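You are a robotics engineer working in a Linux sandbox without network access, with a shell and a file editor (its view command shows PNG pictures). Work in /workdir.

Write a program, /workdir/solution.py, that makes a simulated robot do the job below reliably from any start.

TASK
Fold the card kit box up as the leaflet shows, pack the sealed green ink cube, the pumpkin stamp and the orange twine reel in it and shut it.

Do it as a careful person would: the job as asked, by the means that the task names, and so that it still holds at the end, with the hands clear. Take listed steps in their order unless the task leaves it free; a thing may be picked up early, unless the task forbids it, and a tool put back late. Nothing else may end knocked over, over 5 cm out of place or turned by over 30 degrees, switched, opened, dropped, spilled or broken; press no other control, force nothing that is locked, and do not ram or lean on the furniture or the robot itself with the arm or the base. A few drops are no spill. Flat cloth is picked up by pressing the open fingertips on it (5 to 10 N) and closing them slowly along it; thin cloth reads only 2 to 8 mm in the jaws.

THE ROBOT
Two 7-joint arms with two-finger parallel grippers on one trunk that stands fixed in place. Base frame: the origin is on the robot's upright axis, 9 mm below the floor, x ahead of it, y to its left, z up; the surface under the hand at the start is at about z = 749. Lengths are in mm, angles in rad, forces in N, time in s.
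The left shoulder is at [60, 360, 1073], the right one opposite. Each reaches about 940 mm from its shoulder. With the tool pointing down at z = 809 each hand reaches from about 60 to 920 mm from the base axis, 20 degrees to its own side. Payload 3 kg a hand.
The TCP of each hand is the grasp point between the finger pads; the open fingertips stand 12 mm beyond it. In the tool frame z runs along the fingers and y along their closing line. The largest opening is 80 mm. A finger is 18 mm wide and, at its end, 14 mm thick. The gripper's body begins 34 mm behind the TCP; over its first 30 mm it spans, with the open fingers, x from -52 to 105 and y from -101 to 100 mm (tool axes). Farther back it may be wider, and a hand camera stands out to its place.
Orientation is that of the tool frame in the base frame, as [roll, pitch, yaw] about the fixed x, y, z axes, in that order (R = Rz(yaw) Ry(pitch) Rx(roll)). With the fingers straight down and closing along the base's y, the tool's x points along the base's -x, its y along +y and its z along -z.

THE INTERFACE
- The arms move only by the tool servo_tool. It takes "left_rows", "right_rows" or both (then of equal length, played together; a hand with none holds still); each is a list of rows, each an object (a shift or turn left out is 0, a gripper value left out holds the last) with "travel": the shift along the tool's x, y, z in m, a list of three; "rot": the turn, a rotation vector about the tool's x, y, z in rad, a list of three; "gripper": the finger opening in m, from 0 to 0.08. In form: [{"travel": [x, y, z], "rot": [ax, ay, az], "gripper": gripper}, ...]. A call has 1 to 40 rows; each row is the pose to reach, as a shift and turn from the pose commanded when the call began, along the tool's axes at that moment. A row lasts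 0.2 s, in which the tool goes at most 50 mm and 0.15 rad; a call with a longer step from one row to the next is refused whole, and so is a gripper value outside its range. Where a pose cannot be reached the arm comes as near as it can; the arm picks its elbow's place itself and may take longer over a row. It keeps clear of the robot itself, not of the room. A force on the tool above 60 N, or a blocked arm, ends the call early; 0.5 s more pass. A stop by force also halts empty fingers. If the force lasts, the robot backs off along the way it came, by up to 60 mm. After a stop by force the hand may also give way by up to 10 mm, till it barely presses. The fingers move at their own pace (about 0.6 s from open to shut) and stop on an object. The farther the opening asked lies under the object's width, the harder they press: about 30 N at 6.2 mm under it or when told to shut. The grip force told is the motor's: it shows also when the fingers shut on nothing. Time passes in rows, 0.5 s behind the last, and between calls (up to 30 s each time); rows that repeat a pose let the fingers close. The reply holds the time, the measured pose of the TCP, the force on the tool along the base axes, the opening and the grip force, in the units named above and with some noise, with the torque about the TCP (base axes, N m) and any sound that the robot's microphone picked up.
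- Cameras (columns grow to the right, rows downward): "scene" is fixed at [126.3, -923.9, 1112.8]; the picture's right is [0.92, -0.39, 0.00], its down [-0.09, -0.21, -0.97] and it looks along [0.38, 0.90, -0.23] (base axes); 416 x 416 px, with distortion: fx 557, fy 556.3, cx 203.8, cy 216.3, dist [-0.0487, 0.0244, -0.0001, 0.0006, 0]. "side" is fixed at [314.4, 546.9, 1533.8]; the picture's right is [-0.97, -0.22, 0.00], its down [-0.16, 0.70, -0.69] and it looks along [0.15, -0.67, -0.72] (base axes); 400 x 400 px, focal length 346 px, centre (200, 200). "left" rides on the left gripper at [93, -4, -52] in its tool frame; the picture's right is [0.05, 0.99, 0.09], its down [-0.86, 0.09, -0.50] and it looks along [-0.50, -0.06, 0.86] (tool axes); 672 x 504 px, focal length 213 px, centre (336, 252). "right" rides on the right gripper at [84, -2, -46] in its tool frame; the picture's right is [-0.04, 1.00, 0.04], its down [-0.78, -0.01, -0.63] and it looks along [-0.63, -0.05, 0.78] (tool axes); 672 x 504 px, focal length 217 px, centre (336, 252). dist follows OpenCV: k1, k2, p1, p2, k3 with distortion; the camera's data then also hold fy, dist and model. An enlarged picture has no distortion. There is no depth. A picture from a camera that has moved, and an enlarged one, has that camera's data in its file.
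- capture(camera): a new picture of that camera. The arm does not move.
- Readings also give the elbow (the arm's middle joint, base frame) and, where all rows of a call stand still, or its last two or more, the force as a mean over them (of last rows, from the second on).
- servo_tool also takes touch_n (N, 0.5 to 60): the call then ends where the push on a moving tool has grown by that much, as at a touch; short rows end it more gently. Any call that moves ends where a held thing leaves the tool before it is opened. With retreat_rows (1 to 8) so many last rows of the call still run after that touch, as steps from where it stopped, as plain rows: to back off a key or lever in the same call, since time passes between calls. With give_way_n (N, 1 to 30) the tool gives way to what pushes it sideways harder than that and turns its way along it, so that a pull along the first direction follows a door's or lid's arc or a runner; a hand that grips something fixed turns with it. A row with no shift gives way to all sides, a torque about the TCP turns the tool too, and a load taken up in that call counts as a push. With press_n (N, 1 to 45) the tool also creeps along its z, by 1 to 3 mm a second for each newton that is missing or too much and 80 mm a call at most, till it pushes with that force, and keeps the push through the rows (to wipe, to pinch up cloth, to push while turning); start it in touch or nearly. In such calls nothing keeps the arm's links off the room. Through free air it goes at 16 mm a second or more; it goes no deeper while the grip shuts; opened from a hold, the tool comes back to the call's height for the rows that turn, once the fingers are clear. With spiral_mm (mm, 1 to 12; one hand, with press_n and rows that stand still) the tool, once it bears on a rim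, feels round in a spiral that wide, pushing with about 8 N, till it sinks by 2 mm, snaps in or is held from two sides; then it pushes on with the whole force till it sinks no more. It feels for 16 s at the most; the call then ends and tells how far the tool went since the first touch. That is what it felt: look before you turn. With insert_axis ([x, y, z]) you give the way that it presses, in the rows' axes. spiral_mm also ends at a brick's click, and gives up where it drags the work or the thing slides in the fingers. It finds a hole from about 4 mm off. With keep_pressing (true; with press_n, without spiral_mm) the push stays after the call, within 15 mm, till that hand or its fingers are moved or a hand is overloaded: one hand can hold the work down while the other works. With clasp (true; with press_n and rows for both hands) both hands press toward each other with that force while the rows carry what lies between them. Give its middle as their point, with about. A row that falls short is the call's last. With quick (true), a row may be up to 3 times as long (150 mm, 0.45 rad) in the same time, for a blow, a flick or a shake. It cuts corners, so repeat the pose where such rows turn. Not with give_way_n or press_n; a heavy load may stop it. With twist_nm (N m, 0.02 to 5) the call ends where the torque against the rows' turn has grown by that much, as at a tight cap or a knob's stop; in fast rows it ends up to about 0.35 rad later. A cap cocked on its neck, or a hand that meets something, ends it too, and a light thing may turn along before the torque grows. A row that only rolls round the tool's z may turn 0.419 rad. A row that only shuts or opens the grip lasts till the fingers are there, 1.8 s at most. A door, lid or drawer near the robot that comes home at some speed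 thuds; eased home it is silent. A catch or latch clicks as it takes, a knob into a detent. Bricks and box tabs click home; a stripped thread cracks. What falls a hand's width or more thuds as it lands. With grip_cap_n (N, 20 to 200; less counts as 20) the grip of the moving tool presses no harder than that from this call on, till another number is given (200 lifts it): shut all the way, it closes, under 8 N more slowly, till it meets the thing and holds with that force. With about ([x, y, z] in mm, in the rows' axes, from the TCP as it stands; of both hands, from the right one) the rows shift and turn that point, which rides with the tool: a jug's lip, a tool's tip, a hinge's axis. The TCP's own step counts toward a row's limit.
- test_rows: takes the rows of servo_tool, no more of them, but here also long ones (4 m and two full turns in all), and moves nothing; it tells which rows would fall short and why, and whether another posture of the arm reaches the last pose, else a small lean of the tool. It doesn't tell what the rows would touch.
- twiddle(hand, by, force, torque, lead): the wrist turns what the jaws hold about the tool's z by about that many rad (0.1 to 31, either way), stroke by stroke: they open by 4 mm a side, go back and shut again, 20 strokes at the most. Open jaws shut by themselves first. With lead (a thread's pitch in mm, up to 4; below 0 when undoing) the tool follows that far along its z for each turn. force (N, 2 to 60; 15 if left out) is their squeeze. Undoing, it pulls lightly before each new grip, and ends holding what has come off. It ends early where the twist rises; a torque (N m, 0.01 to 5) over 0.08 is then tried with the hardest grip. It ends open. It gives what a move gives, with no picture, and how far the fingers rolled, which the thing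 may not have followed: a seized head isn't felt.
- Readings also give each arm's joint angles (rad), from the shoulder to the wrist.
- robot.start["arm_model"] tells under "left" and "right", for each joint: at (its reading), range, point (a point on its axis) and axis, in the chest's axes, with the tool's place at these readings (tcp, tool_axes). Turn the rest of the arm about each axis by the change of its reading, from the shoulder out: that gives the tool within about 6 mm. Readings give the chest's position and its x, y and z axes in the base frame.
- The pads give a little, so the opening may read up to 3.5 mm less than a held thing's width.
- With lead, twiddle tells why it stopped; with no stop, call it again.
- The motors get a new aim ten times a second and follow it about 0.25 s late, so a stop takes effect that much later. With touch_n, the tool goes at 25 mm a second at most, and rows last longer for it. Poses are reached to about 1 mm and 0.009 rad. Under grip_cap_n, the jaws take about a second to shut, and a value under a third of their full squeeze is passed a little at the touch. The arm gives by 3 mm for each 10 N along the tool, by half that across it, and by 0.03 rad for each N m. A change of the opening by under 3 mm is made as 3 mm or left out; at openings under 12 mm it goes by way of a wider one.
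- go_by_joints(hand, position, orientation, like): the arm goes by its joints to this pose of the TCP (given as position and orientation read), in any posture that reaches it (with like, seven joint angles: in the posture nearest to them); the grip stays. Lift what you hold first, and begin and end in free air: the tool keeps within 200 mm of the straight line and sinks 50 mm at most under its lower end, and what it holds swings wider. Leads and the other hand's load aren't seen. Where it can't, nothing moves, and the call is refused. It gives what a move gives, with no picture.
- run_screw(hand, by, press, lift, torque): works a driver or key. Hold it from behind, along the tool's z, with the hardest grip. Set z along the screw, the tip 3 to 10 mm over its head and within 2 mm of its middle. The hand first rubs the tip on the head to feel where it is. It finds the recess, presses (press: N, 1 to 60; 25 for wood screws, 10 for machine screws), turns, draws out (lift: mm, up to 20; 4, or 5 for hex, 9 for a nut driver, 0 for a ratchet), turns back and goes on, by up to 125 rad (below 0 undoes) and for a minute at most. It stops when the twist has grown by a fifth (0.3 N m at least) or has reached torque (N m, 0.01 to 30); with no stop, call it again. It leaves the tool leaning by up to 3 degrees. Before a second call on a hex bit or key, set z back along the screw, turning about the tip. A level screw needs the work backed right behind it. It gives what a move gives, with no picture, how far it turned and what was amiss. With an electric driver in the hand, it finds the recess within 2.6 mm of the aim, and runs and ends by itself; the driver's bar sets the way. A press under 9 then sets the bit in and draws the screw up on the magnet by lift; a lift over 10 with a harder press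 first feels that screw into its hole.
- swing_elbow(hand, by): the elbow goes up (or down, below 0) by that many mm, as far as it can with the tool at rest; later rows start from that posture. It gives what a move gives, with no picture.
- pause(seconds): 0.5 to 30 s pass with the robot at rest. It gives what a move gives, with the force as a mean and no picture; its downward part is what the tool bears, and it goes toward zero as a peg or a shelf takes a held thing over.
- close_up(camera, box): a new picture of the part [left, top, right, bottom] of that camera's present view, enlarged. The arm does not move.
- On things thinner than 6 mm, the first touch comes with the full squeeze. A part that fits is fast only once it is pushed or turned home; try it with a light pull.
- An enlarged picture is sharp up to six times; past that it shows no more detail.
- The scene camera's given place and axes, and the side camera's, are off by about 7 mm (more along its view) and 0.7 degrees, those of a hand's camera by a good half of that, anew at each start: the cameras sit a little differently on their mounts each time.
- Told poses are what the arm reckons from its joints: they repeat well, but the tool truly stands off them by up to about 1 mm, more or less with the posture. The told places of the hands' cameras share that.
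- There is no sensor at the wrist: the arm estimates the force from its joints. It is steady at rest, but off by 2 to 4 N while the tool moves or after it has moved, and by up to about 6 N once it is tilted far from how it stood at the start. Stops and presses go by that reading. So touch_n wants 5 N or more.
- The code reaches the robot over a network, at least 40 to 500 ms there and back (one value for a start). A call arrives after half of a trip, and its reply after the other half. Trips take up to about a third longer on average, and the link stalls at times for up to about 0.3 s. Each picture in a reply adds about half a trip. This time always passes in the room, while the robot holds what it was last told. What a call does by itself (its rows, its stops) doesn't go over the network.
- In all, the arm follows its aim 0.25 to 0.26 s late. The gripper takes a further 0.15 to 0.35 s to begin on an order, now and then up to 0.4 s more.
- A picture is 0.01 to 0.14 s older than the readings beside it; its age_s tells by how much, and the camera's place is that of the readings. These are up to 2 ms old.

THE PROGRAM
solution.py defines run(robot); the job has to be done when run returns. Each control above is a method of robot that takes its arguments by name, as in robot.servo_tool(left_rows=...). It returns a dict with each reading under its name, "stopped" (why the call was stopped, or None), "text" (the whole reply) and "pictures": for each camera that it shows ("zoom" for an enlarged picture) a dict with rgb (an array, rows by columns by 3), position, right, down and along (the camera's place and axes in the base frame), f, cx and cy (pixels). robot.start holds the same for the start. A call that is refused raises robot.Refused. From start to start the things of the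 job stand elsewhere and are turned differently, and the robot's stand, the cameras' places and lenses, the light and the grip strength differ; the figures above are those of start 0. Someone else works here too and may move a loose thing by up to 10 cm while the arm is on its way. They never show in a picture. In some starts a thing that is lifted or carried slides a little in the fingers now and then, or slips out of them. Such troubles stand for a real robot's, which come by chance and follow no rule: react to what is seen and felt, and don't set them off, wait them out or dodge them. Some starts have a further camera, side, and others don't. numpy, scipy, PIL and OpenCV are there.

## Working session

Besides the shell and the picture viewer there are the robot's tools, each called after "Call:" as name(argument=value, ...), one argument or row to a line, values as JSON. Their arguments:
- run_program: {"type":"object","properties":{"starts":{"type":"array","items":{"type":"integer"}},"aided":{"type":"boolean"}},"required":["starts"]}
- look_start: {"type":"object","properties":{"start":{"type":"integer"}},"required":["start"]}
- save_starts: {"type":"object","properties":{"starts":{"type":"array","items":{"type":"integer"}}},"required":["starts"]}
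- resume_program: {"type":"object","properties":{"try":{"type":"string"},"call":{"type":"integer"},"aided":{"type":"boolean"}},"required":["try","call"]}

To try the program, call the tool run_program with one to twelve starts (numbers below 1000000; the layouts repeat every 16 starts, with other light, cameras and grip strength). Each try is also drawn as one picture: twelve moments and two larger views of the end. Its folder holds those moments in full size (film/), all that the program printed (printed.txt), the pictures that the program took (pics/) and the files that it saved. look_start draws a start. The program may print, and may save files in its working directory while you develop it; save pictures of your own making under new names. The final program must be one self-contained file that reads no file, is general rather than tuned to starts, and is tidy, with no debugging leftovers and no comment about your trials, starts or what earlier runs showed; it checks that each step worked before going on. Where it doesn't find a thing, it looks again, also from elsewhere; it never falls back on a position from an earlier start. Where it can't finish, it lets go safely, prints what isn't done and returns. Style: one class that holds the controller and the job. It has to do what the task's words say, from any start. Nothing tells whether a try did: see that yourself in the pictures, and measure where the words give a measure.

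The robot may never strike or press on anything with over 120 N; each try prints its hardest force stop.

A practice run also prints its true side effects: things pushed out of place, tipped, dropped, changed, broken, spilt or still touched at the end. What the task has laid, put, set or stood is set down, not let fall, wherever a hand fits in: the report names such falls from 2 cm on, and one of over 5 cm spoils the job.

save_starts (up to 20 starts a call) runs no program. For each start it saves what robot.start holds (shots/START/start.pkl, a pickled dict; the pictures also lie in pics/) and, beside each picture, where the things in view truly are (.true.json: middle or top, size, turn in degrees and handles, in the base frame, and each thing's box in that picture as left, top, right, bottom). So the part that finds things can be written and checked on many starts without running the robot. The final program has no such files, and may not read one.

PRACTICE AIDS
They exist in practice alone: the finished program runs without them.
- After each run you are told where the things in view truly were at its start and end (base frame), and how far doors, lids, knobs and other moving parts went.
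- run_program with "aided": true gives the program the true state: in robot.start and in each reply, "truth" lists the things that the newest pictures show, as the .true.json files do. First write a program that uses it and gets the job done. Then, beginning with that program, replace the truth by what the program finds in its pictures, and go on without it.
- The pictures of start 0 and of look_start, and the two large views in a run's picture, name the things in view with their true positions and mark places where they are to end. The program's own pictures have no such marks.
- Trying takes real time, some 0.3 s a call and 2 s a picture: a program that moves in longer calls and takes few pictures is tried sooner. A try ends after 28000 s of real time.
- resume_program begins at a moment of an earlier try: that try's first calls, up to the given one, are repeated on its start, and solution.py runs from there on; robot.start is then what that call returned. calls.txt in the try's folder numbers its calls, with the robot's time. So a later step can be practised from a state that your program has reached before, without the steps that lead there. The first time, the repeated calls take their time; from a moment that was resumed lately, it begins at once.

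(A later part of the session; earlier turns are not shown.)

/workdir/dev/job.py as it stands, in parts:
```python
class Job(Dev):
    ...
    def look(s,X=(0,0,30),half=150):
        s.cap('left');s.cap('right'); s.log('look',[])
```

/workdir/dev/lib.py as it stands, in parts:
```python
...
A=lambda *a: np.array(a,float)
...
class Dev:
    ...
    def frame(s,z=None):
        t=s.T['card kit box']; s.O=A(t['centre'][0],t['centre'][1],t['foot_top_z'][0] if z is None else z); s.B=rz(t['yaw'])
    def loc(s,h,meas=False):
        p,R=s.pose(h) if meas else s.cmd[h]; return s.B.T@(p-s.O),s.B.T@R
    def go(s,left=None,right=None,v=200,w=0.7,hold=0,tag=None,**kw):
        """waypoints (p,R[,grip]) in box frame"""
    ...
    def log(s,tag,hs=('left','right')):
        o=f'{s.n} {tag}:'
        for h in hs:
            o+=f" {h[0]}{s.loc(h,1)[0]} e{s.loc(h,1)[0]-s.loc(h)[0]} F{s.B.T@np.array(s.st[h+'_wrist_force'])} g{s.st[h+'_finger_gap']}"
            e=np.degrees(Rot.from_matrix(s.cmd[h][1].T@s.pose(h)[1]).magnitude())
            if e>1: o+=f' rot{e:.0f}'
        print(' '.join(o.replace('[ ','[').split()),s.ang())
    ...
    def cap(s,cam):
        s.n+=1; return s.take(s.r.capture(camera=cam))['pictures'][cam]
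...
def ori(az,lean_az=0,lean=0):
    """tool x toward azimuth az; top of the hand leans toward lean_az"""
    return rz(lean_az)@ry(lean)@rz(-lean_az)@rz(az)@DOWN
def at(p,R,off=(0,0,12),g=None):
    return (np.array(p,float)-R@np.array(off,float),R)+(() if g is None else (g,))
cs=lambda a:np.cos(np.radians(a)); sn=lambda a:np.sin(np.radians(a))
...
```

```bash
cd /workdir && ls && cat dev/lib.py dev/job.py dev/run.py dev/mk && ls runs
```

```text
__pycache__
dev
pics
runs
shots
solution.py
start0
tmp
import numpy as np, json, cv2
from scipy.spatial.transform import Rotation as Rot
A=lambda *a: np.array(a,float)
def rx(d): return Rot.from_euler('x',d,degrees=True).as_matrix()
def ry(d): return Rot.from_euler('y',d,degrees=True).as_matrix()
def rz(d): return Rot.from_euler('z',d,degrees=True).as_matrix()
DOWN=np.diag([1.,-1,-1])   # camera toward +x
np.set_printoptions(precision=1,suppress=True,linewidth=200)
SH={'right side':'Rs','left side':'Ls','right front ear':'Rfe','left front ear':'Lfe','right back ear':'Rbe','left back ear':'Lbe','front wall':'fw','wall top':'wt','inner wall':'iw','back wall':'bw','lid':'lid','right lid wing':'Rw','left lid wing':'Lw','lid flap':'fl'}
class Abort(Exception): pass
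class Dev:
    def __init__(s,robot):
        s.r=robot; s.st=robot.start; s.cmd={}; s.T={}; s.grip={}; s.n=0
        s.take(robot.start)
        for h in('left','right'): s.sync(h); s.grip[h]=s.st[h+'_finger_gap']
        s.O=np.zeros(3); s.B=np.eye(3)
    def take(s,r):
        if 'left_position' in r: s.st=r
        s.fresh=set()
        for t in r.get('truth') or []: s.T[t['name']]=t; s.fresh.add(t['name'])
        return r
    def pose(s,h): return np.array(s.st[h+'_position']),Rot.from_euler('xyz',s.st[h+'_orientation']).as_matrix()
    def sync(s,h): s.cmd[h]=s.pose(h)
    def frame(s,z=None):
        t=s.T['card kit box']; s.O=A(t['centre'][0],t['centre'][1],t['foot_top_z'][0] if z is None else z); s.B=rz(t['yaw'])
    def loc(s,h,meas=False):
        p,R=s.pose(h) if meas else s.cmd[h]; return s.B.T@(p-s.O),s.B.T@R
    def go(s,left=None,right=None,v=200,w=0.7,hold=0,tag=None,**kw):
        """waypoints (p,R[,grip]) in box frame"""
        W={h:(x if isinstance(x,list) else [x]) for h,x in(('left',left),('right',right)) if x is not None}
        m=max(len(x) for x in W.values()); cur={h:s.cmd[h] for h in W}; path={h:[] for h in W}
        for i in range(m):
            tg={};n=1
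            for h,x in W.items():
                q=x[min(i,len(x)-1)]
                p=cur[h][0] if q[0] is None else s.O+s.B@np.array(q[0],float); R=cur[h][1] if q[1] is None else s.B@q[1]
                rv=Rot.from_matrix(cur[h][1].T@R).as_rotvec(); tg[h]=(p,R,rv,q[2] if len(q)>2 else None)
                n=max(n,int(np.ceil(max(np.linalg.norm(p-cur[h][0])/(v*.2),np.linalg.norm(rv)/(w*.2)))))
            for h,(p,R,rv,g) in tg.items():
                for k in range(1,n+1): path[h].append((cur[h][0]+(p-cur[h][0])*k/n,cur[h][1]@Rot.from_rotvec(rv*k/n).as_matrix(),g))
                cur[h]=(p,R)
        for h in W: path[h]+=[path[h][-1]]*hold
        N=len(path[h])
        for a in range(0,N,40):
            rows={}
            for h in W:
                p0,R0=s.cmd[h]; rows[h+'_rows']=[]
                for p,R,g in path[h][a:a+40]:
                    d=dict(travel=list(R0.T@(p-p0)/1000),rot=list(Rot.from_matrix(R0.T@R).as_rotvec()))
                    if g is not None: d['gripper']=g/1000
                    rows[h+'_rows'].append(d)
                s.cmd[h]=(p,R)
            r=s.take(s.r.servo_tool(**rows,**kw)); s.n+=1
            ex=[l for l in r['text'].split('\n') if not l.startswith(('t:','left_','right_','chest','left joints','right joints','truth'))]
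            if ex: print('  !',ex)
            if 'out of reach' in r['text'] or 'passed its limit' in r['text']:
                s.log('ABORT'); raise Abort()
            if r['stopped']:
                for h in W: s.sync(h)
                break
        if tag is not None: s.log(tag,list(W))
        return r
    def test(s,h,ws):
        p0,R0=s.cmd[h]
        rows=[dict(travel=list(R0.T@(s.O+s.B@q[0]-p0)/1000),rot=list(Rot.from_matrix(R0.T@s.B@q[1]).as_rotvec())) for q in ws]
        s.n+=1; return s.r.test_rows(**{h+'_rows':rows})
    def log(s,tag,hs=('left','right')):
        o=f'{s.n} {tag}:'
        for h in hs:
            o+=f" {h[0]}{s.loc(h,1)[0]} e{s.loc(h,1)[0]-s.loc(h)[0]} F{s.B.T@np.array(s.st[h+'_wrist_force'])} g{s.st[h+'_finger_gap']}"
            e=np.degrees(Rot.from_matrix(s.cmd[h][1].T@s.pose(h)[1]).magnitude())
            if e>1: o+=f' rot{e:.0f}'
        print(' '.join(o.replace('[ ','[').split()),s.ang())
    def ang(s,full=False):
        o=[]; last=getattr(s,'last',{})
        for k,n in SH.items():
            t=s.T.get('card kit box '+k)
            if t and (full or t['now']!=last.get(n,0)): o.append(f"{n}={t['now']:.0f}"+('' if t['name'] in s.fresh else '?')); last[n]=t['now']
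        t=s.T.get('card kit box')
        if t:
            b=(tuple(t['centre']),t['yaw'],t['tilt'])
            if b!=last.get('b'): o.append(f"box{t['centre']},{t['yaw']},{t['tilt']}".replace('.0','')); last['b']=b
        s.last=last
        return '| '+' '.join(o)
    def cap(s,cam):
        s.n+=1; return s.take(s.r.capture(camera=cam))['pictures'][cam]
    def zoom(s,cam,P,X,half):
        d=np.array(X)-P['position']; z=d@P['along']; c=A(P['cx']+P['f']*(d@P['right'])/z,P['cy']+P['f']*(d@P['down'])/z); r=half*P['f']/z
        s.n+=1; return s.take(s.r.close_up(camera=cam,box=[int(max(0,x)) for x in(c[0]-r,c[1]-r,c[0]+r,c[1]+r)]))['pictures']['zoom']
def ori(az,lean_az=0,lean=0):
    """tool x toward azimuth az; top of the hand leans toward lean_az"""
    return rz(lean_az)@ry(lean)@rz(-lean_az)@rz(az)@DOWN
def at(p,R,off=(0,0,12),g=None):
    return (np.array(p,float)-R@np.array(off,float),R)+(() if g is None else (g,))
cs=lambda a:np.cos(np.radians(a)); sn=lambda a:np.sin(np.radians(a))

def run(robot):
    d=Job(robot)
    try: main(d)
    except Abort: d.look()
class Job(Dev):
    END={'left':1,'right':-1}
    def upright(s,h,lean=12): e=s.END[h]; return ori(90*e,90*e,lean)
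    def hold(s,h,v=42,z=-4):
        R=s.upright(h); e=s.END[h]
        s.go(**{h:[at((0,e*v,12),R,g=70)]},v=150)
        s.go(**{h:[at((0,e*v,z),R)]},v=30,tag='hold')
    def side(s,k):
        az=0 if k>0 else 180
        R=ori(90,az,3.5); off=(0,35*k,12); v=36
        P=lambda u,z,g=70: at((k*u,v,z),R,(0,g/2*k,12),g)
        arc=lambda r,dz,aa:[P(76.5+r*cs(a),1+dz+r*sn(a)) for a in aa]
        s.go(left=[P(124,60),P(124,8)],v=200)
        s.go(left=[P(123,-.7),P(112,-.7),P(112,-.7)]+arc(35,0,(8,16,24,30)),v=35,hold=2,tag='p1')
        s.go(left=[P(122,16),P(123,0)],v=60,tag='rest')
        s.go(left=[P(114,0)]+arc(37,-3,(20,32,45,60))+[P(80,29,50),P(66,28,50)],v=50,hold=10,tag='p2')
        s.go(left=[P(100,32,50),P(102,60,50)],v=100,tag='rel')
    def ear(s,h,k):
        e=s.END[h]; R=s.upright(h,8)
        P=lambda u,v,z: at((k*u,e*v,z),R,g=0)
        s.go(**{h:[P(130,92,70),P(130,92,22)]},v=200)
        s.go(**{h:[P(95,100,22),P(70,97,25),P(52,80,30),P(49,63.5,30)]},v=80,hold=10,tag='ear')
        s.go(**{h:[P(40,100,35),P(40,105,70)]},v=150,tag='rel')
    def sides(s):
        s.hold('right')
        s.side(1); s.side(-1)
    def ears(s):
        s.ear('left',-1); s.ear('left',1)
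        s.go(left=at((0,38,70),s.upright('left'),g=70))
        s.hold('left',38)
        s.go(right=at((0,-45,70),s.upright('right')))
        s.ear('right',1); s.ear('right',-1)
    def look(s,X=(0,0,30),half=150):
        s.cap('left');s.cap('right'); s.log('look',[])
def main(d):
    d.frame(735.3)
    d.go(left=at((0,150,100),ori(90)),right=at((0,-42,10),d.upright('right')),v=240)
    for lr,ll,u,z,vmin in((12,0,0,30,52),(12,0,50,30,30),(12,12,0,10,36),(22,0,50,30,15),(22,0,0,30,38),(22,12,0,10,22),(22,22,0,10,8),(22,22,0,70,30)):
        d.go(left=at((u,130,z),d.upright('left',ll),g=0),v=240)
        d.go(right=at((0,-42,14),d.upright('right',lr)))
        try: d.go(left=[at((u,100,z),d.upright('left',ll))]+[at((u,v,z),d.upright('left',ll)) for v in np.arange(95,vmin,-6)],v=200,tag='ok')
        except Abort: d.sync('left')
        print('>>',lr,ll,u,z,d.loc('left')[0])
cd /workdir; cat dev/lib.py dev/job.py dev/run.py > solution.py; python3 -m py_compile solution.py
002_start0
003_start0
004_start0
005_start6
006_start6
007_start6
008_start1
009_start1
010_start1
011_start1
012_start1
013_start1
014_start1
```

View /workdir/start0/pics/000_scene.png

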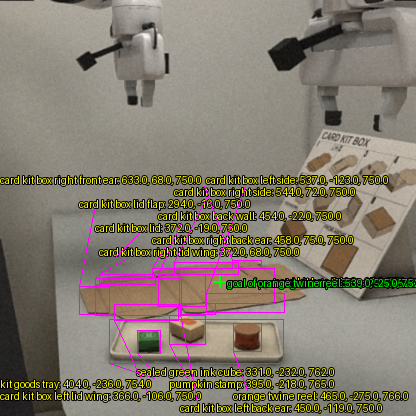

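```bash
cd /workdir && cat > tmp/lay.py <<'E'
import json,glob
for k in range(16):
    T={}
    for f in glob.glob(f'shots/{k}/pics/*.true.json'):
        j=json.load(open(f)); j=j if isinstance(j,list) else j.get('things',j)
        for t in j: T[t['name']]=t
    b=T.get('card kit box'); tr=[t for n,t in T.items() if 'tray' in n]
    print(k,b['centre'],b['yaw'],[(t['centre'],t['yaw']) for t in tr],[ (n,t['centre']) for n,t in T.items() if not n.startswith('card kit') and 'tray' not in n and not any(w in n for w in('cube','stamp','reel'))])
E
python3 tmp/lay.py
cat > dev/run.py <<'E'
def main(d):
    d.frame(735.4)
    R=ori(90)
    d.go(left=at((0,87,40),R,g=80),v=240,tag='over')
    d.go(left=at((0,87,8),R,g=80),v=150)
    d.go(left=at((0,87,-1),R,g=80),v=30,hold=2,tag='press')
    for a in(-10,-30,-72):
        d.go(left=at((0,87,-1),ori(90+a)),w=.5,hold=1,tag='turn')
    d.go(left=at((120,87,-1),ori(90+a)),v=80,hold=1,tag='drag')
    d.go(left=at((120,87,100),ori(90+a)),v=200,tag='up')
    d.look()
E
sh dev/mk
```

```text
0 [541.0, -25.0, 750.0] 88.0 [([404.0, -236.0, 754.0], 66.0)] []
1 [438.0, 200.0, 737.0] 0.0 [([489.0, -88.0, 741.0], -98.0)] [('kit box leaflet', [839.0, 225.0, 868.0])]
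2 [653.0, 196.0, 743.0] 97.0 [([588.0, -133.0, 747.0], -81.0)] []
3 [573.0, 139.0, 733.0] 60.0 [] []
4 [537.0, 111.0, 732.0] 101.0 [([502.0, -188.0, 736.0], 13.0)] []
5 [417.0, 222.0, 749.0] -45.0 [([525.0, -100.0, 753.0], 53.0)] [('kit box leaflet', [894.0, 146.0, 881.0])]
6 [590.0, 144.0, 737.0] 73.0 [([638.0, -133.0, 740.0], 85.0)] []
7 [606.0, 121.0, 734.0] 53.0 [([528.0, -145.0, 738.0], -72.0)] []
8 [489.0, 222.0, 734.0] 147.0 [] []
9 [621.0, 130.0, 736.0] -90.0 [([661.0, -153.0, 740.0], 73.0)] []
10 [600.0, 180.0, 747.0] 26.0 [([608.0, -76.0, 752.0], 88.0)] []
11 [459.0, 304.0, 747.0] 37.0 [] []
12 [564.0, 126.0, 745.0] -39.0 [([567.0, -196.0, 749.0], -24.0)] []
13 [575.0, 30.0, 737.0] -63.0 [([658.0, -267.0, 741.0], -54.0)] []
14 [498.0, 215.0, 743.0] -70.0 [([447.0, -108.0, 747.0], -146.0)] []
15 [494.0, 189.0, 747.0] -109.0 [([559.0, -119.0, 752.0], -51.0)] []
```

Call:
run_program(
  starts=[6],
  aided=true,
)

```text
start 6: the program ran to its end; ended at 14 s after 10 calls; force stops 0; side effects: none; picture: runs/015_start6/film.png
truly, at the start (base frame, mm): card kit box middle [590.0, 144.0, 737.0], turned 73.0 degrees; sealed green ink cube middle [547.0, -152.0, 749.0], turned 78.0 degrees; card kit box inside top [589.0, 144.0, 738.0], turned 73.0 degrees; pumpkin stamp middle [629.0, -154.0, 751.0], turned 32.0 degrees; orange twine reel middle [705.0, -152.0, 752.0], turned 168.0 degrees; card kit box back wall middle [507.0, 170.0, 737.0], turned to -0.0 degrees (shut 90.0, open 0.0); card kit box right back ear middle [536.0, 262.0, 737.0], turned to 0.0 degrees (shut 90.0, open 0.0); card kit box lid middle [429.0, 194.0, 737.0], turned to -0.0 degrees (shut 90.0, open 0.0); card kit box right lid wing middle [452.0, 278.0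, 737.0], turned to 0.0 degrees (shut 90.0, open 0.0); card kit box left back ear middle [479.0, 77.0, 737.0], turned to 0.0 degrees (shut 90.0, open 0.0); card kit box right side middle [619.0, 237.0, 737.0], turned to 0.0 degrees (shut 90.0, open 0.0); card kit box left lid wing middle [400.0, 111.0, 737.0], turned to 0.0 degrees (shut 90.0, open 0.0); card kit box left side middle [562.0, 51.0, 737.0], turned to 0.0 degrees (shut 90.0, open 0.0); card kit box lid flap middle [355.0, 217.0, 737.0], turned to 0.0 degrees (shut 90.0, open 0.0); kit goods tray middle [638.0, -133.0, 740.0], turned 85.0 degrees; card kit box front wall middle [674.0, 118.0, 737.0], turned to -0.0 degrees (shut 90.0, open 0.0)
truly, at the end (base frame, mm): card kit box middle [606.0, 235.0, 737.0], turned 53.0 degrees; sealed green ink cube middle [547.0, -152.0, 749.0], turned 78.0 degrees; card kit box inside top [605.0, 236.0, 738.0], turned 53.0 degrees; pumpkin stamp middle [629.0, -154.0, 751.0], turned 32.0 degrees; orange twine reel middle [705.0, -152.0, 752.0], turned 168.0 degrees; card kit box back wall middle [536.0, 288.0, 737.0], turned to -0.0 degrees (shut 90.0, open 0.0); card kit box lid middle [470.0, 337.0, 737.0], turned to 0.0 degrees (shut 90.0, open 0.0); card kit box right back ear middle [594.0, 365.0, 737.0], turned to 0.0 degrees (shut 90.0, open 0.0); card kit box left back ear middle [479.0, 209.0, 737.0], turned to 0.0 degrees (shut 90.0, open 0.0); card kit box right lid wing middle [520.0, 408.0, 737.0], turned to 0.1 degrees (shut 90.0, open 0.0); card kit box right side middle [664.0, 313.0, 737.0], turned to 0.0 degrees (shut 90.0, open 0.0); card kit box left lid wing middle [416.0, 268.0, 737.0], turned to 0.1 degrees (shut 90.0, open 0.0); card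 kit box left side middle [548.0, 157.0, 737.0], turned to 0.0 degrees (shut 90.0, open 0.0); card kit box lid flap middle [408.0, 383.0, 737.0], turned to 0.0 degrees (shut 90.0, open 0.0); card kit box front wall middle [676.0, 183.0, 737.0], turned to 0.0 degrees (shut 90.0, open 0.0); card kit box wall top middle [695.0, 169.0, 737.0], turned to 0.0 degrees (shut 90.0, open 0.0)
truly, parts that move: card kit box back wall turns from 90 (shut) to 0 (open) degrees: -0 at the start, -0 to -0 on the way, -0 at the end; card kit box right back ear turns from 90 (shut) to 0 (open) degrees: 0 at the start, 0 to 0 on the way, 0 at the end; card kit box lid turns from 90 (shut) to 0 (open) degrees: -0 at the start, -0 to 0.1 on the way, 0 at the end; card kit box right lid wing turns from 90 (shut) to 0 (open) degrees: 0 at the start, 0 to 0.1 on the way, 0.1 at the end; card kit box left back ear turns from 90 (shut) to 0 (open) degrees: 0 at the start, 0 to 0 on the way, 0 at the end; card kit box right side turns from 90 (shut) to 0 (open) degrees: 0 at the start, 0 to 0 on the way, 0 at the end; card kit box left lid wing turns from 90 (shut) to 0 (open) degrees: 0 at the start, 0 to 0.1 on the way, 0.1 at the end; card kit box left side turns from 90 (shut) to 0 (open) degrees: 0 at the start, 0 to 0 on the way, 0 at the end
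1 over: l[-0.3 87.4 52.4] e[-0.3 0.4 0.4] F[-0.1 -2.8 0.4] g80.1 | box[590, 144, 737],73,0
3 press: l[-0.4 87.1 15.2] e[-0.4 0.1 4.2] F[1.1 1.2 11.9] g80.1 | lid=0 box[591, 144, 737],73,0
4 turn: l[0.1 86.5 15.3] e[0.1 -0.5 4.3] F[1.9 -0.5 9.6] g79.9 | lid=0 box[589, 139, 737],69,0
5 turn: l[-0. 85.9 15.2] e[-0. -1.1 4.2] F[-0.1 1.1 8.7] g79.9 | box[584, 133, 737],64,0
6 turn: l[-0.5 86.2 15.1] e[-0.5 -0.8 4.1] F[-1. -2.6 8.6] g79.9 | Lw=0 box[576, 130, 737],55,0
7 drag: l[118.7 86.6 15.4] e[-1.3 -0.4 4.4] F[-3.3 -0.6 10. ] g79.9 | Rw=0 box[606, 235, 737],53,0
8 up: l[120.6 87.8 111.4] e[0.6 0.8 -0.6] F[1.3 -1.2 -1.5] g80.1 | 
10 look: |
```

```bash
cd /workdir
python3 - <<'E'
s=open('dev/lib.py').read()
s=s.replace("""            if e>1: o+=f' rot{e:.0f}'""","""            if e>1: o+=f' rot{e:.0f}'
            if tag=='ABORT' or tag.endswith('*'): o+=f" el{s.st[h+'_elbow']} q{np.round(s.st[h+'_joint angles'],2).tolist()}\"""")
open('dev/lib.py','w').write(s)
E
cat > dev/job.py <<'E'
class Job(Dev):
    END={'left':1,'right':-1}
    def upright(s,h,lean=12): e=s.END[h]; return ori(90*e,90*e,lean)
    def F(s,h): return s.B.T@np.array(s.st[h+'_wrist_force'])
    def shift(s,h,d,g=None):
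        p,R=s.loc(h); return (p+np.array(d,float),R)+(() if g is None else (g,))
    def hold(s,h,v=42,N=24):
        R=s.upright(h); e=s.END[h]
        s.go(**{h:[at((0,e*v,12),R,g=70)]},v=200); f0=s.F(h)[2]
        s.go(**{h:[at((0,e*v,-1),R)]},v=40)
        f=s.F(h)[2]-f0
        if abs(f-N)>5: s.go(**{h:s.shift(h,(0,0,np.clip((f-N)*.3,-4,4)))},v=40)
        s.log('hold',[h])
    def side(s,k):
        az=0 if k>0 else 180
        R=ori(90,az,3.5); v=45
        P=lambda u,z,g=70: at((k*u,v,z),R,(0,g/2*k,12),g)
        arc=lambda r,dz,aa:[P(76.5+r*cs(a),dz+r*sn(a)) for a in aa]
        s.go(left=[P(124,60),P(124,5)],v=240)
        s.go(left=[P(124,-4)],v=15,touch_n=5,tag='touch*')
        p,_=s.loc('left'); z0=(p+R@A(0,35*k,12))[2]; print('z0',z0)
        s.go(left=[P(111,z0)],v=50,tag='pre')
        s.go(left=arc(34.5,z0,(10,20,30)),v=35,hold=2,tag='p1')
        s.go(left=[P(122,16),P(123,z0+.5)],v=100,tag='rest')
        s.go(left=[P(114,z0+.5)]+arc(37,z0-3,(20,32,45,60))+[P(80,29,50),P(66,28,50)],v=70,hold=8,tag='p2')
        s.go(left=[P(100,32,50),P(102,60,50)],v=200,tag='rel*')
    def ear(s,h,k):
        e=s.END[h]; R=s.upright(h,10)
        P=lambda u,v,z: at((k*u,e*v,z),R,g=0)
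        s.go(**{h:[P(130,92,70),P(130,92,22)]},v=240,tag='at*')
        s.go(**{h:[P(95,100,22),P(70,97,25),P(52,80,30),P(49,63.5,30)]},v=80,hold=8,tag='ear*')
        s.go(**{h:[P(40,100,35),P(40,105,70)]},v=200,tag='rel')
    def sides(s):
        s.hold('right')
        s.side(1); s.side(-1)
    def ears(s):
        s.ear('left',-1); s.ear('left',1)
        s.go(left=at((0,50,70),s.upright('left'),g=70))
        s.hold('left',42)
        s.go(right=at((0,-45,70),s.upright('right')))
        s.ear('right',1); s.ear('right',-1)
    def look(s,X=(0,0,30),half=150):
        s.cap('left');s.cap('right'); s.log('look',[])
E
cat > dev/run.py <<'E'
def main(d):
    d.frame(735.3)
    d.go(left=at((60,120,150),ori(90)),right=at((0,-60,100),d.upright('right')),v=240,tag='in*')
    d.look()
    d.sides()
    d.ears()
    d.look()
E
sh dev/mk
```

```text
(no output)
```

Call:
run_program(
  starts=[1],
  aided=true,
)

```text
start 1: the program ran to its end; ended at 58 s after 33 calls; force stops 0; side effects: kit box is still touched; picture: runs/016_start1/film.png
truly, at the start (base frame, mm): card kit box middle [438.0, 200.0, 737.0], turned 0.0 degrees; sealed green ink cube middle [403.0, -104.0, 750.0], turned -125.0 degrees; card kit box inside top [438.0, 202.0, 738.0], turned 0.0 degrees; pumpkin stamp middle [492.0, -105.0, 751.0], turned 155.0 degrees; orange twine reel middle [568.0, -84.0, 752.0], turned -177.0 degrees; card kit box right side middle [535.0, 199.0, 737.0], turned to 0.0 degrees (shut 90.0, open 0.0); card kit box right back ear middle [535.0, 286.0, 737.0], turned to 0.0 degrees (shut 90.0, open 0.0); card kit box right front ear middle [535.0, 111.0, 737.0], turned to -0.0 degrees (shut 90.0, open 0.0); kit box leaflet middle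 [839.0, 225.0, 868.0], turned -72.0 degrees; kit goods tray middle [489.0, -88.0, 741.0], turned -98.0 degrees; card kit box back wall middle [438.0, 287.0, 737.0], turned to -0.0 degrees (shut 90.0, open 0.0); card kit box front wall middle [438.0, 113.0, 737.0], turned to -0.0 degrees (shut 90.0, open 0.0); card kit box right lid wing middle [526.0, 371.0, 737.0], turned to 0.0 degrees (shut 90.0, open 0.0); card kit box wall top middle [438.0, 89.0, 737.0], turned to -0.0 degrees (shut 90.0, open 0.0); card kit box inner wall middle [437.0, 65.0, 737.0], turned to 0.0 degrees (shut 90.0, open 0.0); card kit box lid middle [439.0, 369.0, 737.0], turned to -0.0 degrees (shut 90.0, open 0.0)
truly, at the end (base frame, mm): card kit box middle [445.0, 200.0, 737.0], turned 0.0 degrees; sealed green ink cube middle [403.0, -104.0, 750.0], turned -125.0 degrees; card kit box inside top [445.0, 202.0, 738.0], turned 0.0 degrees; pumpkin stamp middle [492.0, -105.0, 751.0], turned 155.0 degrees; orange twine reel middle [568.0, -84.0, 752.0], turned -177.0 degrees; card kit box back wall middle [445.0, 288.0, 737.0], turned to 0.0 degrees (shut 90.0, open 0.0); card kit box front wall middle [444.0, 113.0, 737.0], turned to 0.0 degrees (shut 90.0, open 0.0); card kit box wall top middle [444.0, 89.0, 737.0], turned to 0.0 degrees (shut 90.0, open 0.0); card kit box inner wall middle [444.0, 66.0, 737.0], turned to 0.0 degrees (shut 90.0, open 0.0); card kit box left side middle [347.0, 201.0, 737.0], turned to 0.2 degrees (shut 90.0, open 0.0); card kit box left back ear middle [348.0, 288.0, 737.0], turned to 0.0 degrees (shut 90.0, open 0.0); card kit box left front ear middle [347.0, 112.0, 737.0], turned to 0.0 degrees (shut 90.0, open 0.0); card kit box right side middle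 [542.0, 200.0, 737.0], turned to 0.1 degrees (shut 90.0, open 0.0); card kit box right back ear middle [542.0, 286.0, 737.0], turned to 0.0 degrees (shut 90.0, open 0.0); card kit box right front ear middle [541.0, 111.0, 737.0], turned to 0.0 degrees (shut 90.0, open 0.0); card kit box lid middle [446.0, 370.0, 737.0], turned to -0.0 degrees (shut 90.0, open 0.0)
truly, parts that move: card kit box right side turns from 90 (shut) to 0 (open) degrees: 0 at the start, 0 to 0.1 on the way, 0.1 at the end; card kit box right back ear turns from 90 (shut) to 0 (open) degrees: 0 at the start, 0 to 0 on the way, 0 at the end; card kit box right front ear turns from 90 (shut) to 0 (open) degrees: -0 at the start, -0 to -0 on the way, 0 at the end; card kit box back wall turns from 90 (shut) to 0 (open) degrees: -0 at the start, -0 to -0 on the way, 0 at the end; card kit box front wall turns from 90 (shut) to 0 (open) degrees: -0 at the start, -0 to -0 on the way, 0 at the end; card kit box right lid wing turns from 90 (shut) to 0 (open) degrees: 0 at the start, 0 to 0 on the way, 0 at the end; card kit box wall top turns from 90 (shut) to 0 (open) degrees: -0 at the start, -0 to -0 on the way, 0 at the end; card kit box inner wall turns from 90 (shut) to 0 (open) degrees: 0 at the start, 0 to 0 on the way, 0 at the end
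15.3] e[-0.4 0.7 0.2] F[-0.4 1.9 -1.1] g69.8 | Rs=0 box[431, 200, 737],0,0
10 p1: l[71.6 45.4 31.5] e[-0.6 0.4 -0.9] F[-0.9 1. -1.7] g69.8 | 
11 rest: l[88.6 45.8 16. ] e[-0.2 0.8 0.4] F[0.8 -0.9 0.1] g69.8 | 
12 p2: l[41.8 45.5 41.3] e[0. 0.5 -0.2] F[0. 1.3 0.1] g49.9 | 
13 rel*: l[77. 45.5 73.1] e[-0.8 0.5 -0.4] F[0.7 -0.3 -1.2] g49.9 el[240.2, 353.8, 1346.0] q[-0.12, 0.34, 0.32, 2.45, -0.22, 0.44, -1.18] | box[432, 200, 737],0,0
  ! ["stopped in row 3 (left hand): the force on the tool changed by as much as was asked; the commanded pose now lies on the row's line, as far along as the tool got"]
15 touch*: l[-90.9 46.3 15.1] e[0. 0. 0.] F[-1.5 0. 5.3] g70.2 el[231.8, 262.9, 1333.0] q[0.74, 0.42, -0.57, 2.81, -1.17, -0.23, -0.19] | box[433, 201, 737],0,0
z0 0.9856835352176301
16 pre: l[-83.7 45. 14.4] e[-6.9 0. -0.7] F[-8.9 -1.2 14.2] g71.0 rot1 | box[437, 200, 737],0,0
17 p1: l[-71.2 44.1 32.8] e[1. -0.9 0.5] F[1.1 0.6 0.1] g69.8 | Ls=0 box[443, 199, 737],-1,0
18 rest: l[-87.5 44. 15.8] e[1.3 -1. 0.2] F[-0.7 -0.6 -1.9] g69.8 | 
19 p2: l[-40.7 44.1 41.7] e[1.1 -0.9 0.2] F[-0.2 -0.1 0.4] g49.9 | 
20 rel*: l[-77.5 44.1 73. ] e[0.3 -0.9 -0.5] F[1.2 1.7 -0.2] g49.9 el[164.0, 345.0, 1382.0] q[-0.15, 0.08, 0.37, 2.95, -0.59, 0.07, -0.76] | 
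21 at*: l[-129. 93.6 34.2] e[1. -0.5 0.4] F[0.4 -0.7 -0.9] g0.0 el[227.1, 417.9, 1347.1] q[-0.76, 0.41, 1.07, 3.01, 1.0, -0.23, -2.29] | box[444, 200, 737],-1,0
22 ear*: l[-48. 64.4 41.9] e[1. -1.2 0.1] F[0.1 -0.4 -0.9] g0.0 el[216.9, 346.9, 1358.9] q[-0.19, 0.26, 0.54, 2.82, 0.78, 0.04, -2.03] | 
23 rel: l[-39.4 107. 81.3] e[0.6 -0.1 -0.5] F[-0.7 -0.4 1.2] g0.0 | box[444, 200, 737],0,0
24 at*: l[131.2 92.7 34.7] e[1.2 -1.4 0.9] F[-0.3 -0.5 -0.6] g0.0 el[283.0, 367.3, 1311.0] q[-0.11, 0.5, 0.21, 2.32, 0.23, 0.32, -1.71] | 
25 ear*: l[50.2 64.8 42.6] e[1.2 -0.8 0.8] F[0. -0.5 0.4] g0.0 el[248.9, 357.9, 1339.1] q[-0.13, 0.37, 0.32, 2.58, 0.3, 0.18, -1.7] | 
26 rel: l[40.6 106.1 82.7] e[0.6 -1. 0.9] F[0.1 0. 0.2] g0.0 | 
30 hold: l[1.3 43.5 16.4] e[1.3 -1. 8.5] F[-6.1 0.4 23.6] g69.8 | 
  ! ['right hand out of reach, approached as far as the arm can: row 1 (row 1: the arm would meet the other arm; short by 17.0 mm and 0.0 rad)']
31 ABORT: l[1.4 43.5 16.4] e[1.4 -1. 8.5] F[-6. 0.2 23.9] g69.8 el[263.0, 360.0, 1327.9] q[-0.18, 0.44, 0.46, 2.67, 0.47, 0.03, -1.81] r[ 0.4 -44.6 37.4] e[ 0.4 2.9 -44.3] F[-1. -0.7 -0.7] g69.8 el[275.1, -193.0, 1254.0] q[0.56, 0.74, 0.35, 1.95, -0.27, 0.34, -0.52] | box[445, 200, 737],0,0
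33 look: |
```

```bash
cd /workdir && head -c 1500 runs/016_start1/printed.txt; ls runs/016_start1/film
```

```text
1 in*: l[58.9 119.5 162. ] e[-1.1 -0.5 0. ] F[0.6 1.2 -0.2] g80.0 el[140.1, 353.0, 1389.1] q[0.12, -0.0, -0.03, 2.6, -0.0, 0.55, -1.48] r[ 0.1 -62.4 111.8] e[0.1 0.1 0.1] F[-1.3 -1.2 0.1] g80.0 el[248.9, -227.0, 1303.0] q[0.46, 0.55, 0.44, 2.05, -0.2, 0.43, -0.57] | box[438, 200, 737],0,0
3 look: | 
6 hold: r[ 0.1 -43.8 16.5] e[0.1 0.7 9.1] F[-5.1 -5.9 19.8] g70.2 | box[439, 201, 737],0,0
  ! ["stopped in row 3 (left hand): the force on the tool changed by as much as was asked; the commanded pose now lies on the row's line, as far along as the tool got"]
8 touch*: l[89.7 44.5 15.1] e[0. 0. 0.] F[1.3 0.4 -0.4] g69.8 el[286.8, 350.1, 1308.1] q[-0.04, 0.52, 0.23, 2.36, -0.3, 0.35, -1.12] | 
z0 0.9856835352176301
9 pre: l[76.4 45.7 15.3] e[-0.4 0.7 0.2] F[-0.4 1.9 -1.1] g69.8 | Rs=0 box[431, 200, 737],0,0
10 p1: l[71.6 45.4 31.5] e[-0.6 0.4 -0.9] F[-0.9 1. -1.7] g69.8 | 
11 rest: l[88.6 45.8 16. ] e[-0.2 0.8 0.4] F[0.8 -0.9 0.1] g69.8 | 
12 p2: l[41.8 45.5 41.3] e[0. 0.5 -0.2] F[0. 1.3 0.1] g49.9 | 
13 rel*: l[77. 45.5 73.1] e[-0.8 0.5 -0.4] F[0.7 -0.3 -1.2] g49.9 el[240.2, 353.8, 1346.0] q[-0.12, 0.34, 0.32, 2.45, -0.22, 0.44, -1.18] | box[432, 200, 737],0,0
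  ! ["stopped in row 3 (left hand): the force on the tool changed by as much as was asked; the commanded pose now lies on the row's line, as far along as the tool got"]
15 touch*: l[-90.9 46.3 15.1] e[0. 0. 0.] F[-1.5 0. 5.3] g70.2 el[231.8, 262.9, 1333.0] q[0.74, 0.42, -0.57, 2.81, -1.17, -0.23, -0.19] | box[433, 201, 737],00_0s.png
01_5s.png
02_11s.png
03_11s.png
04_19s.png
05_26s.png
06_33s.png
07_42s.png
08_49s.png
09_49s.png
10_55s.png
11_58s.png
```

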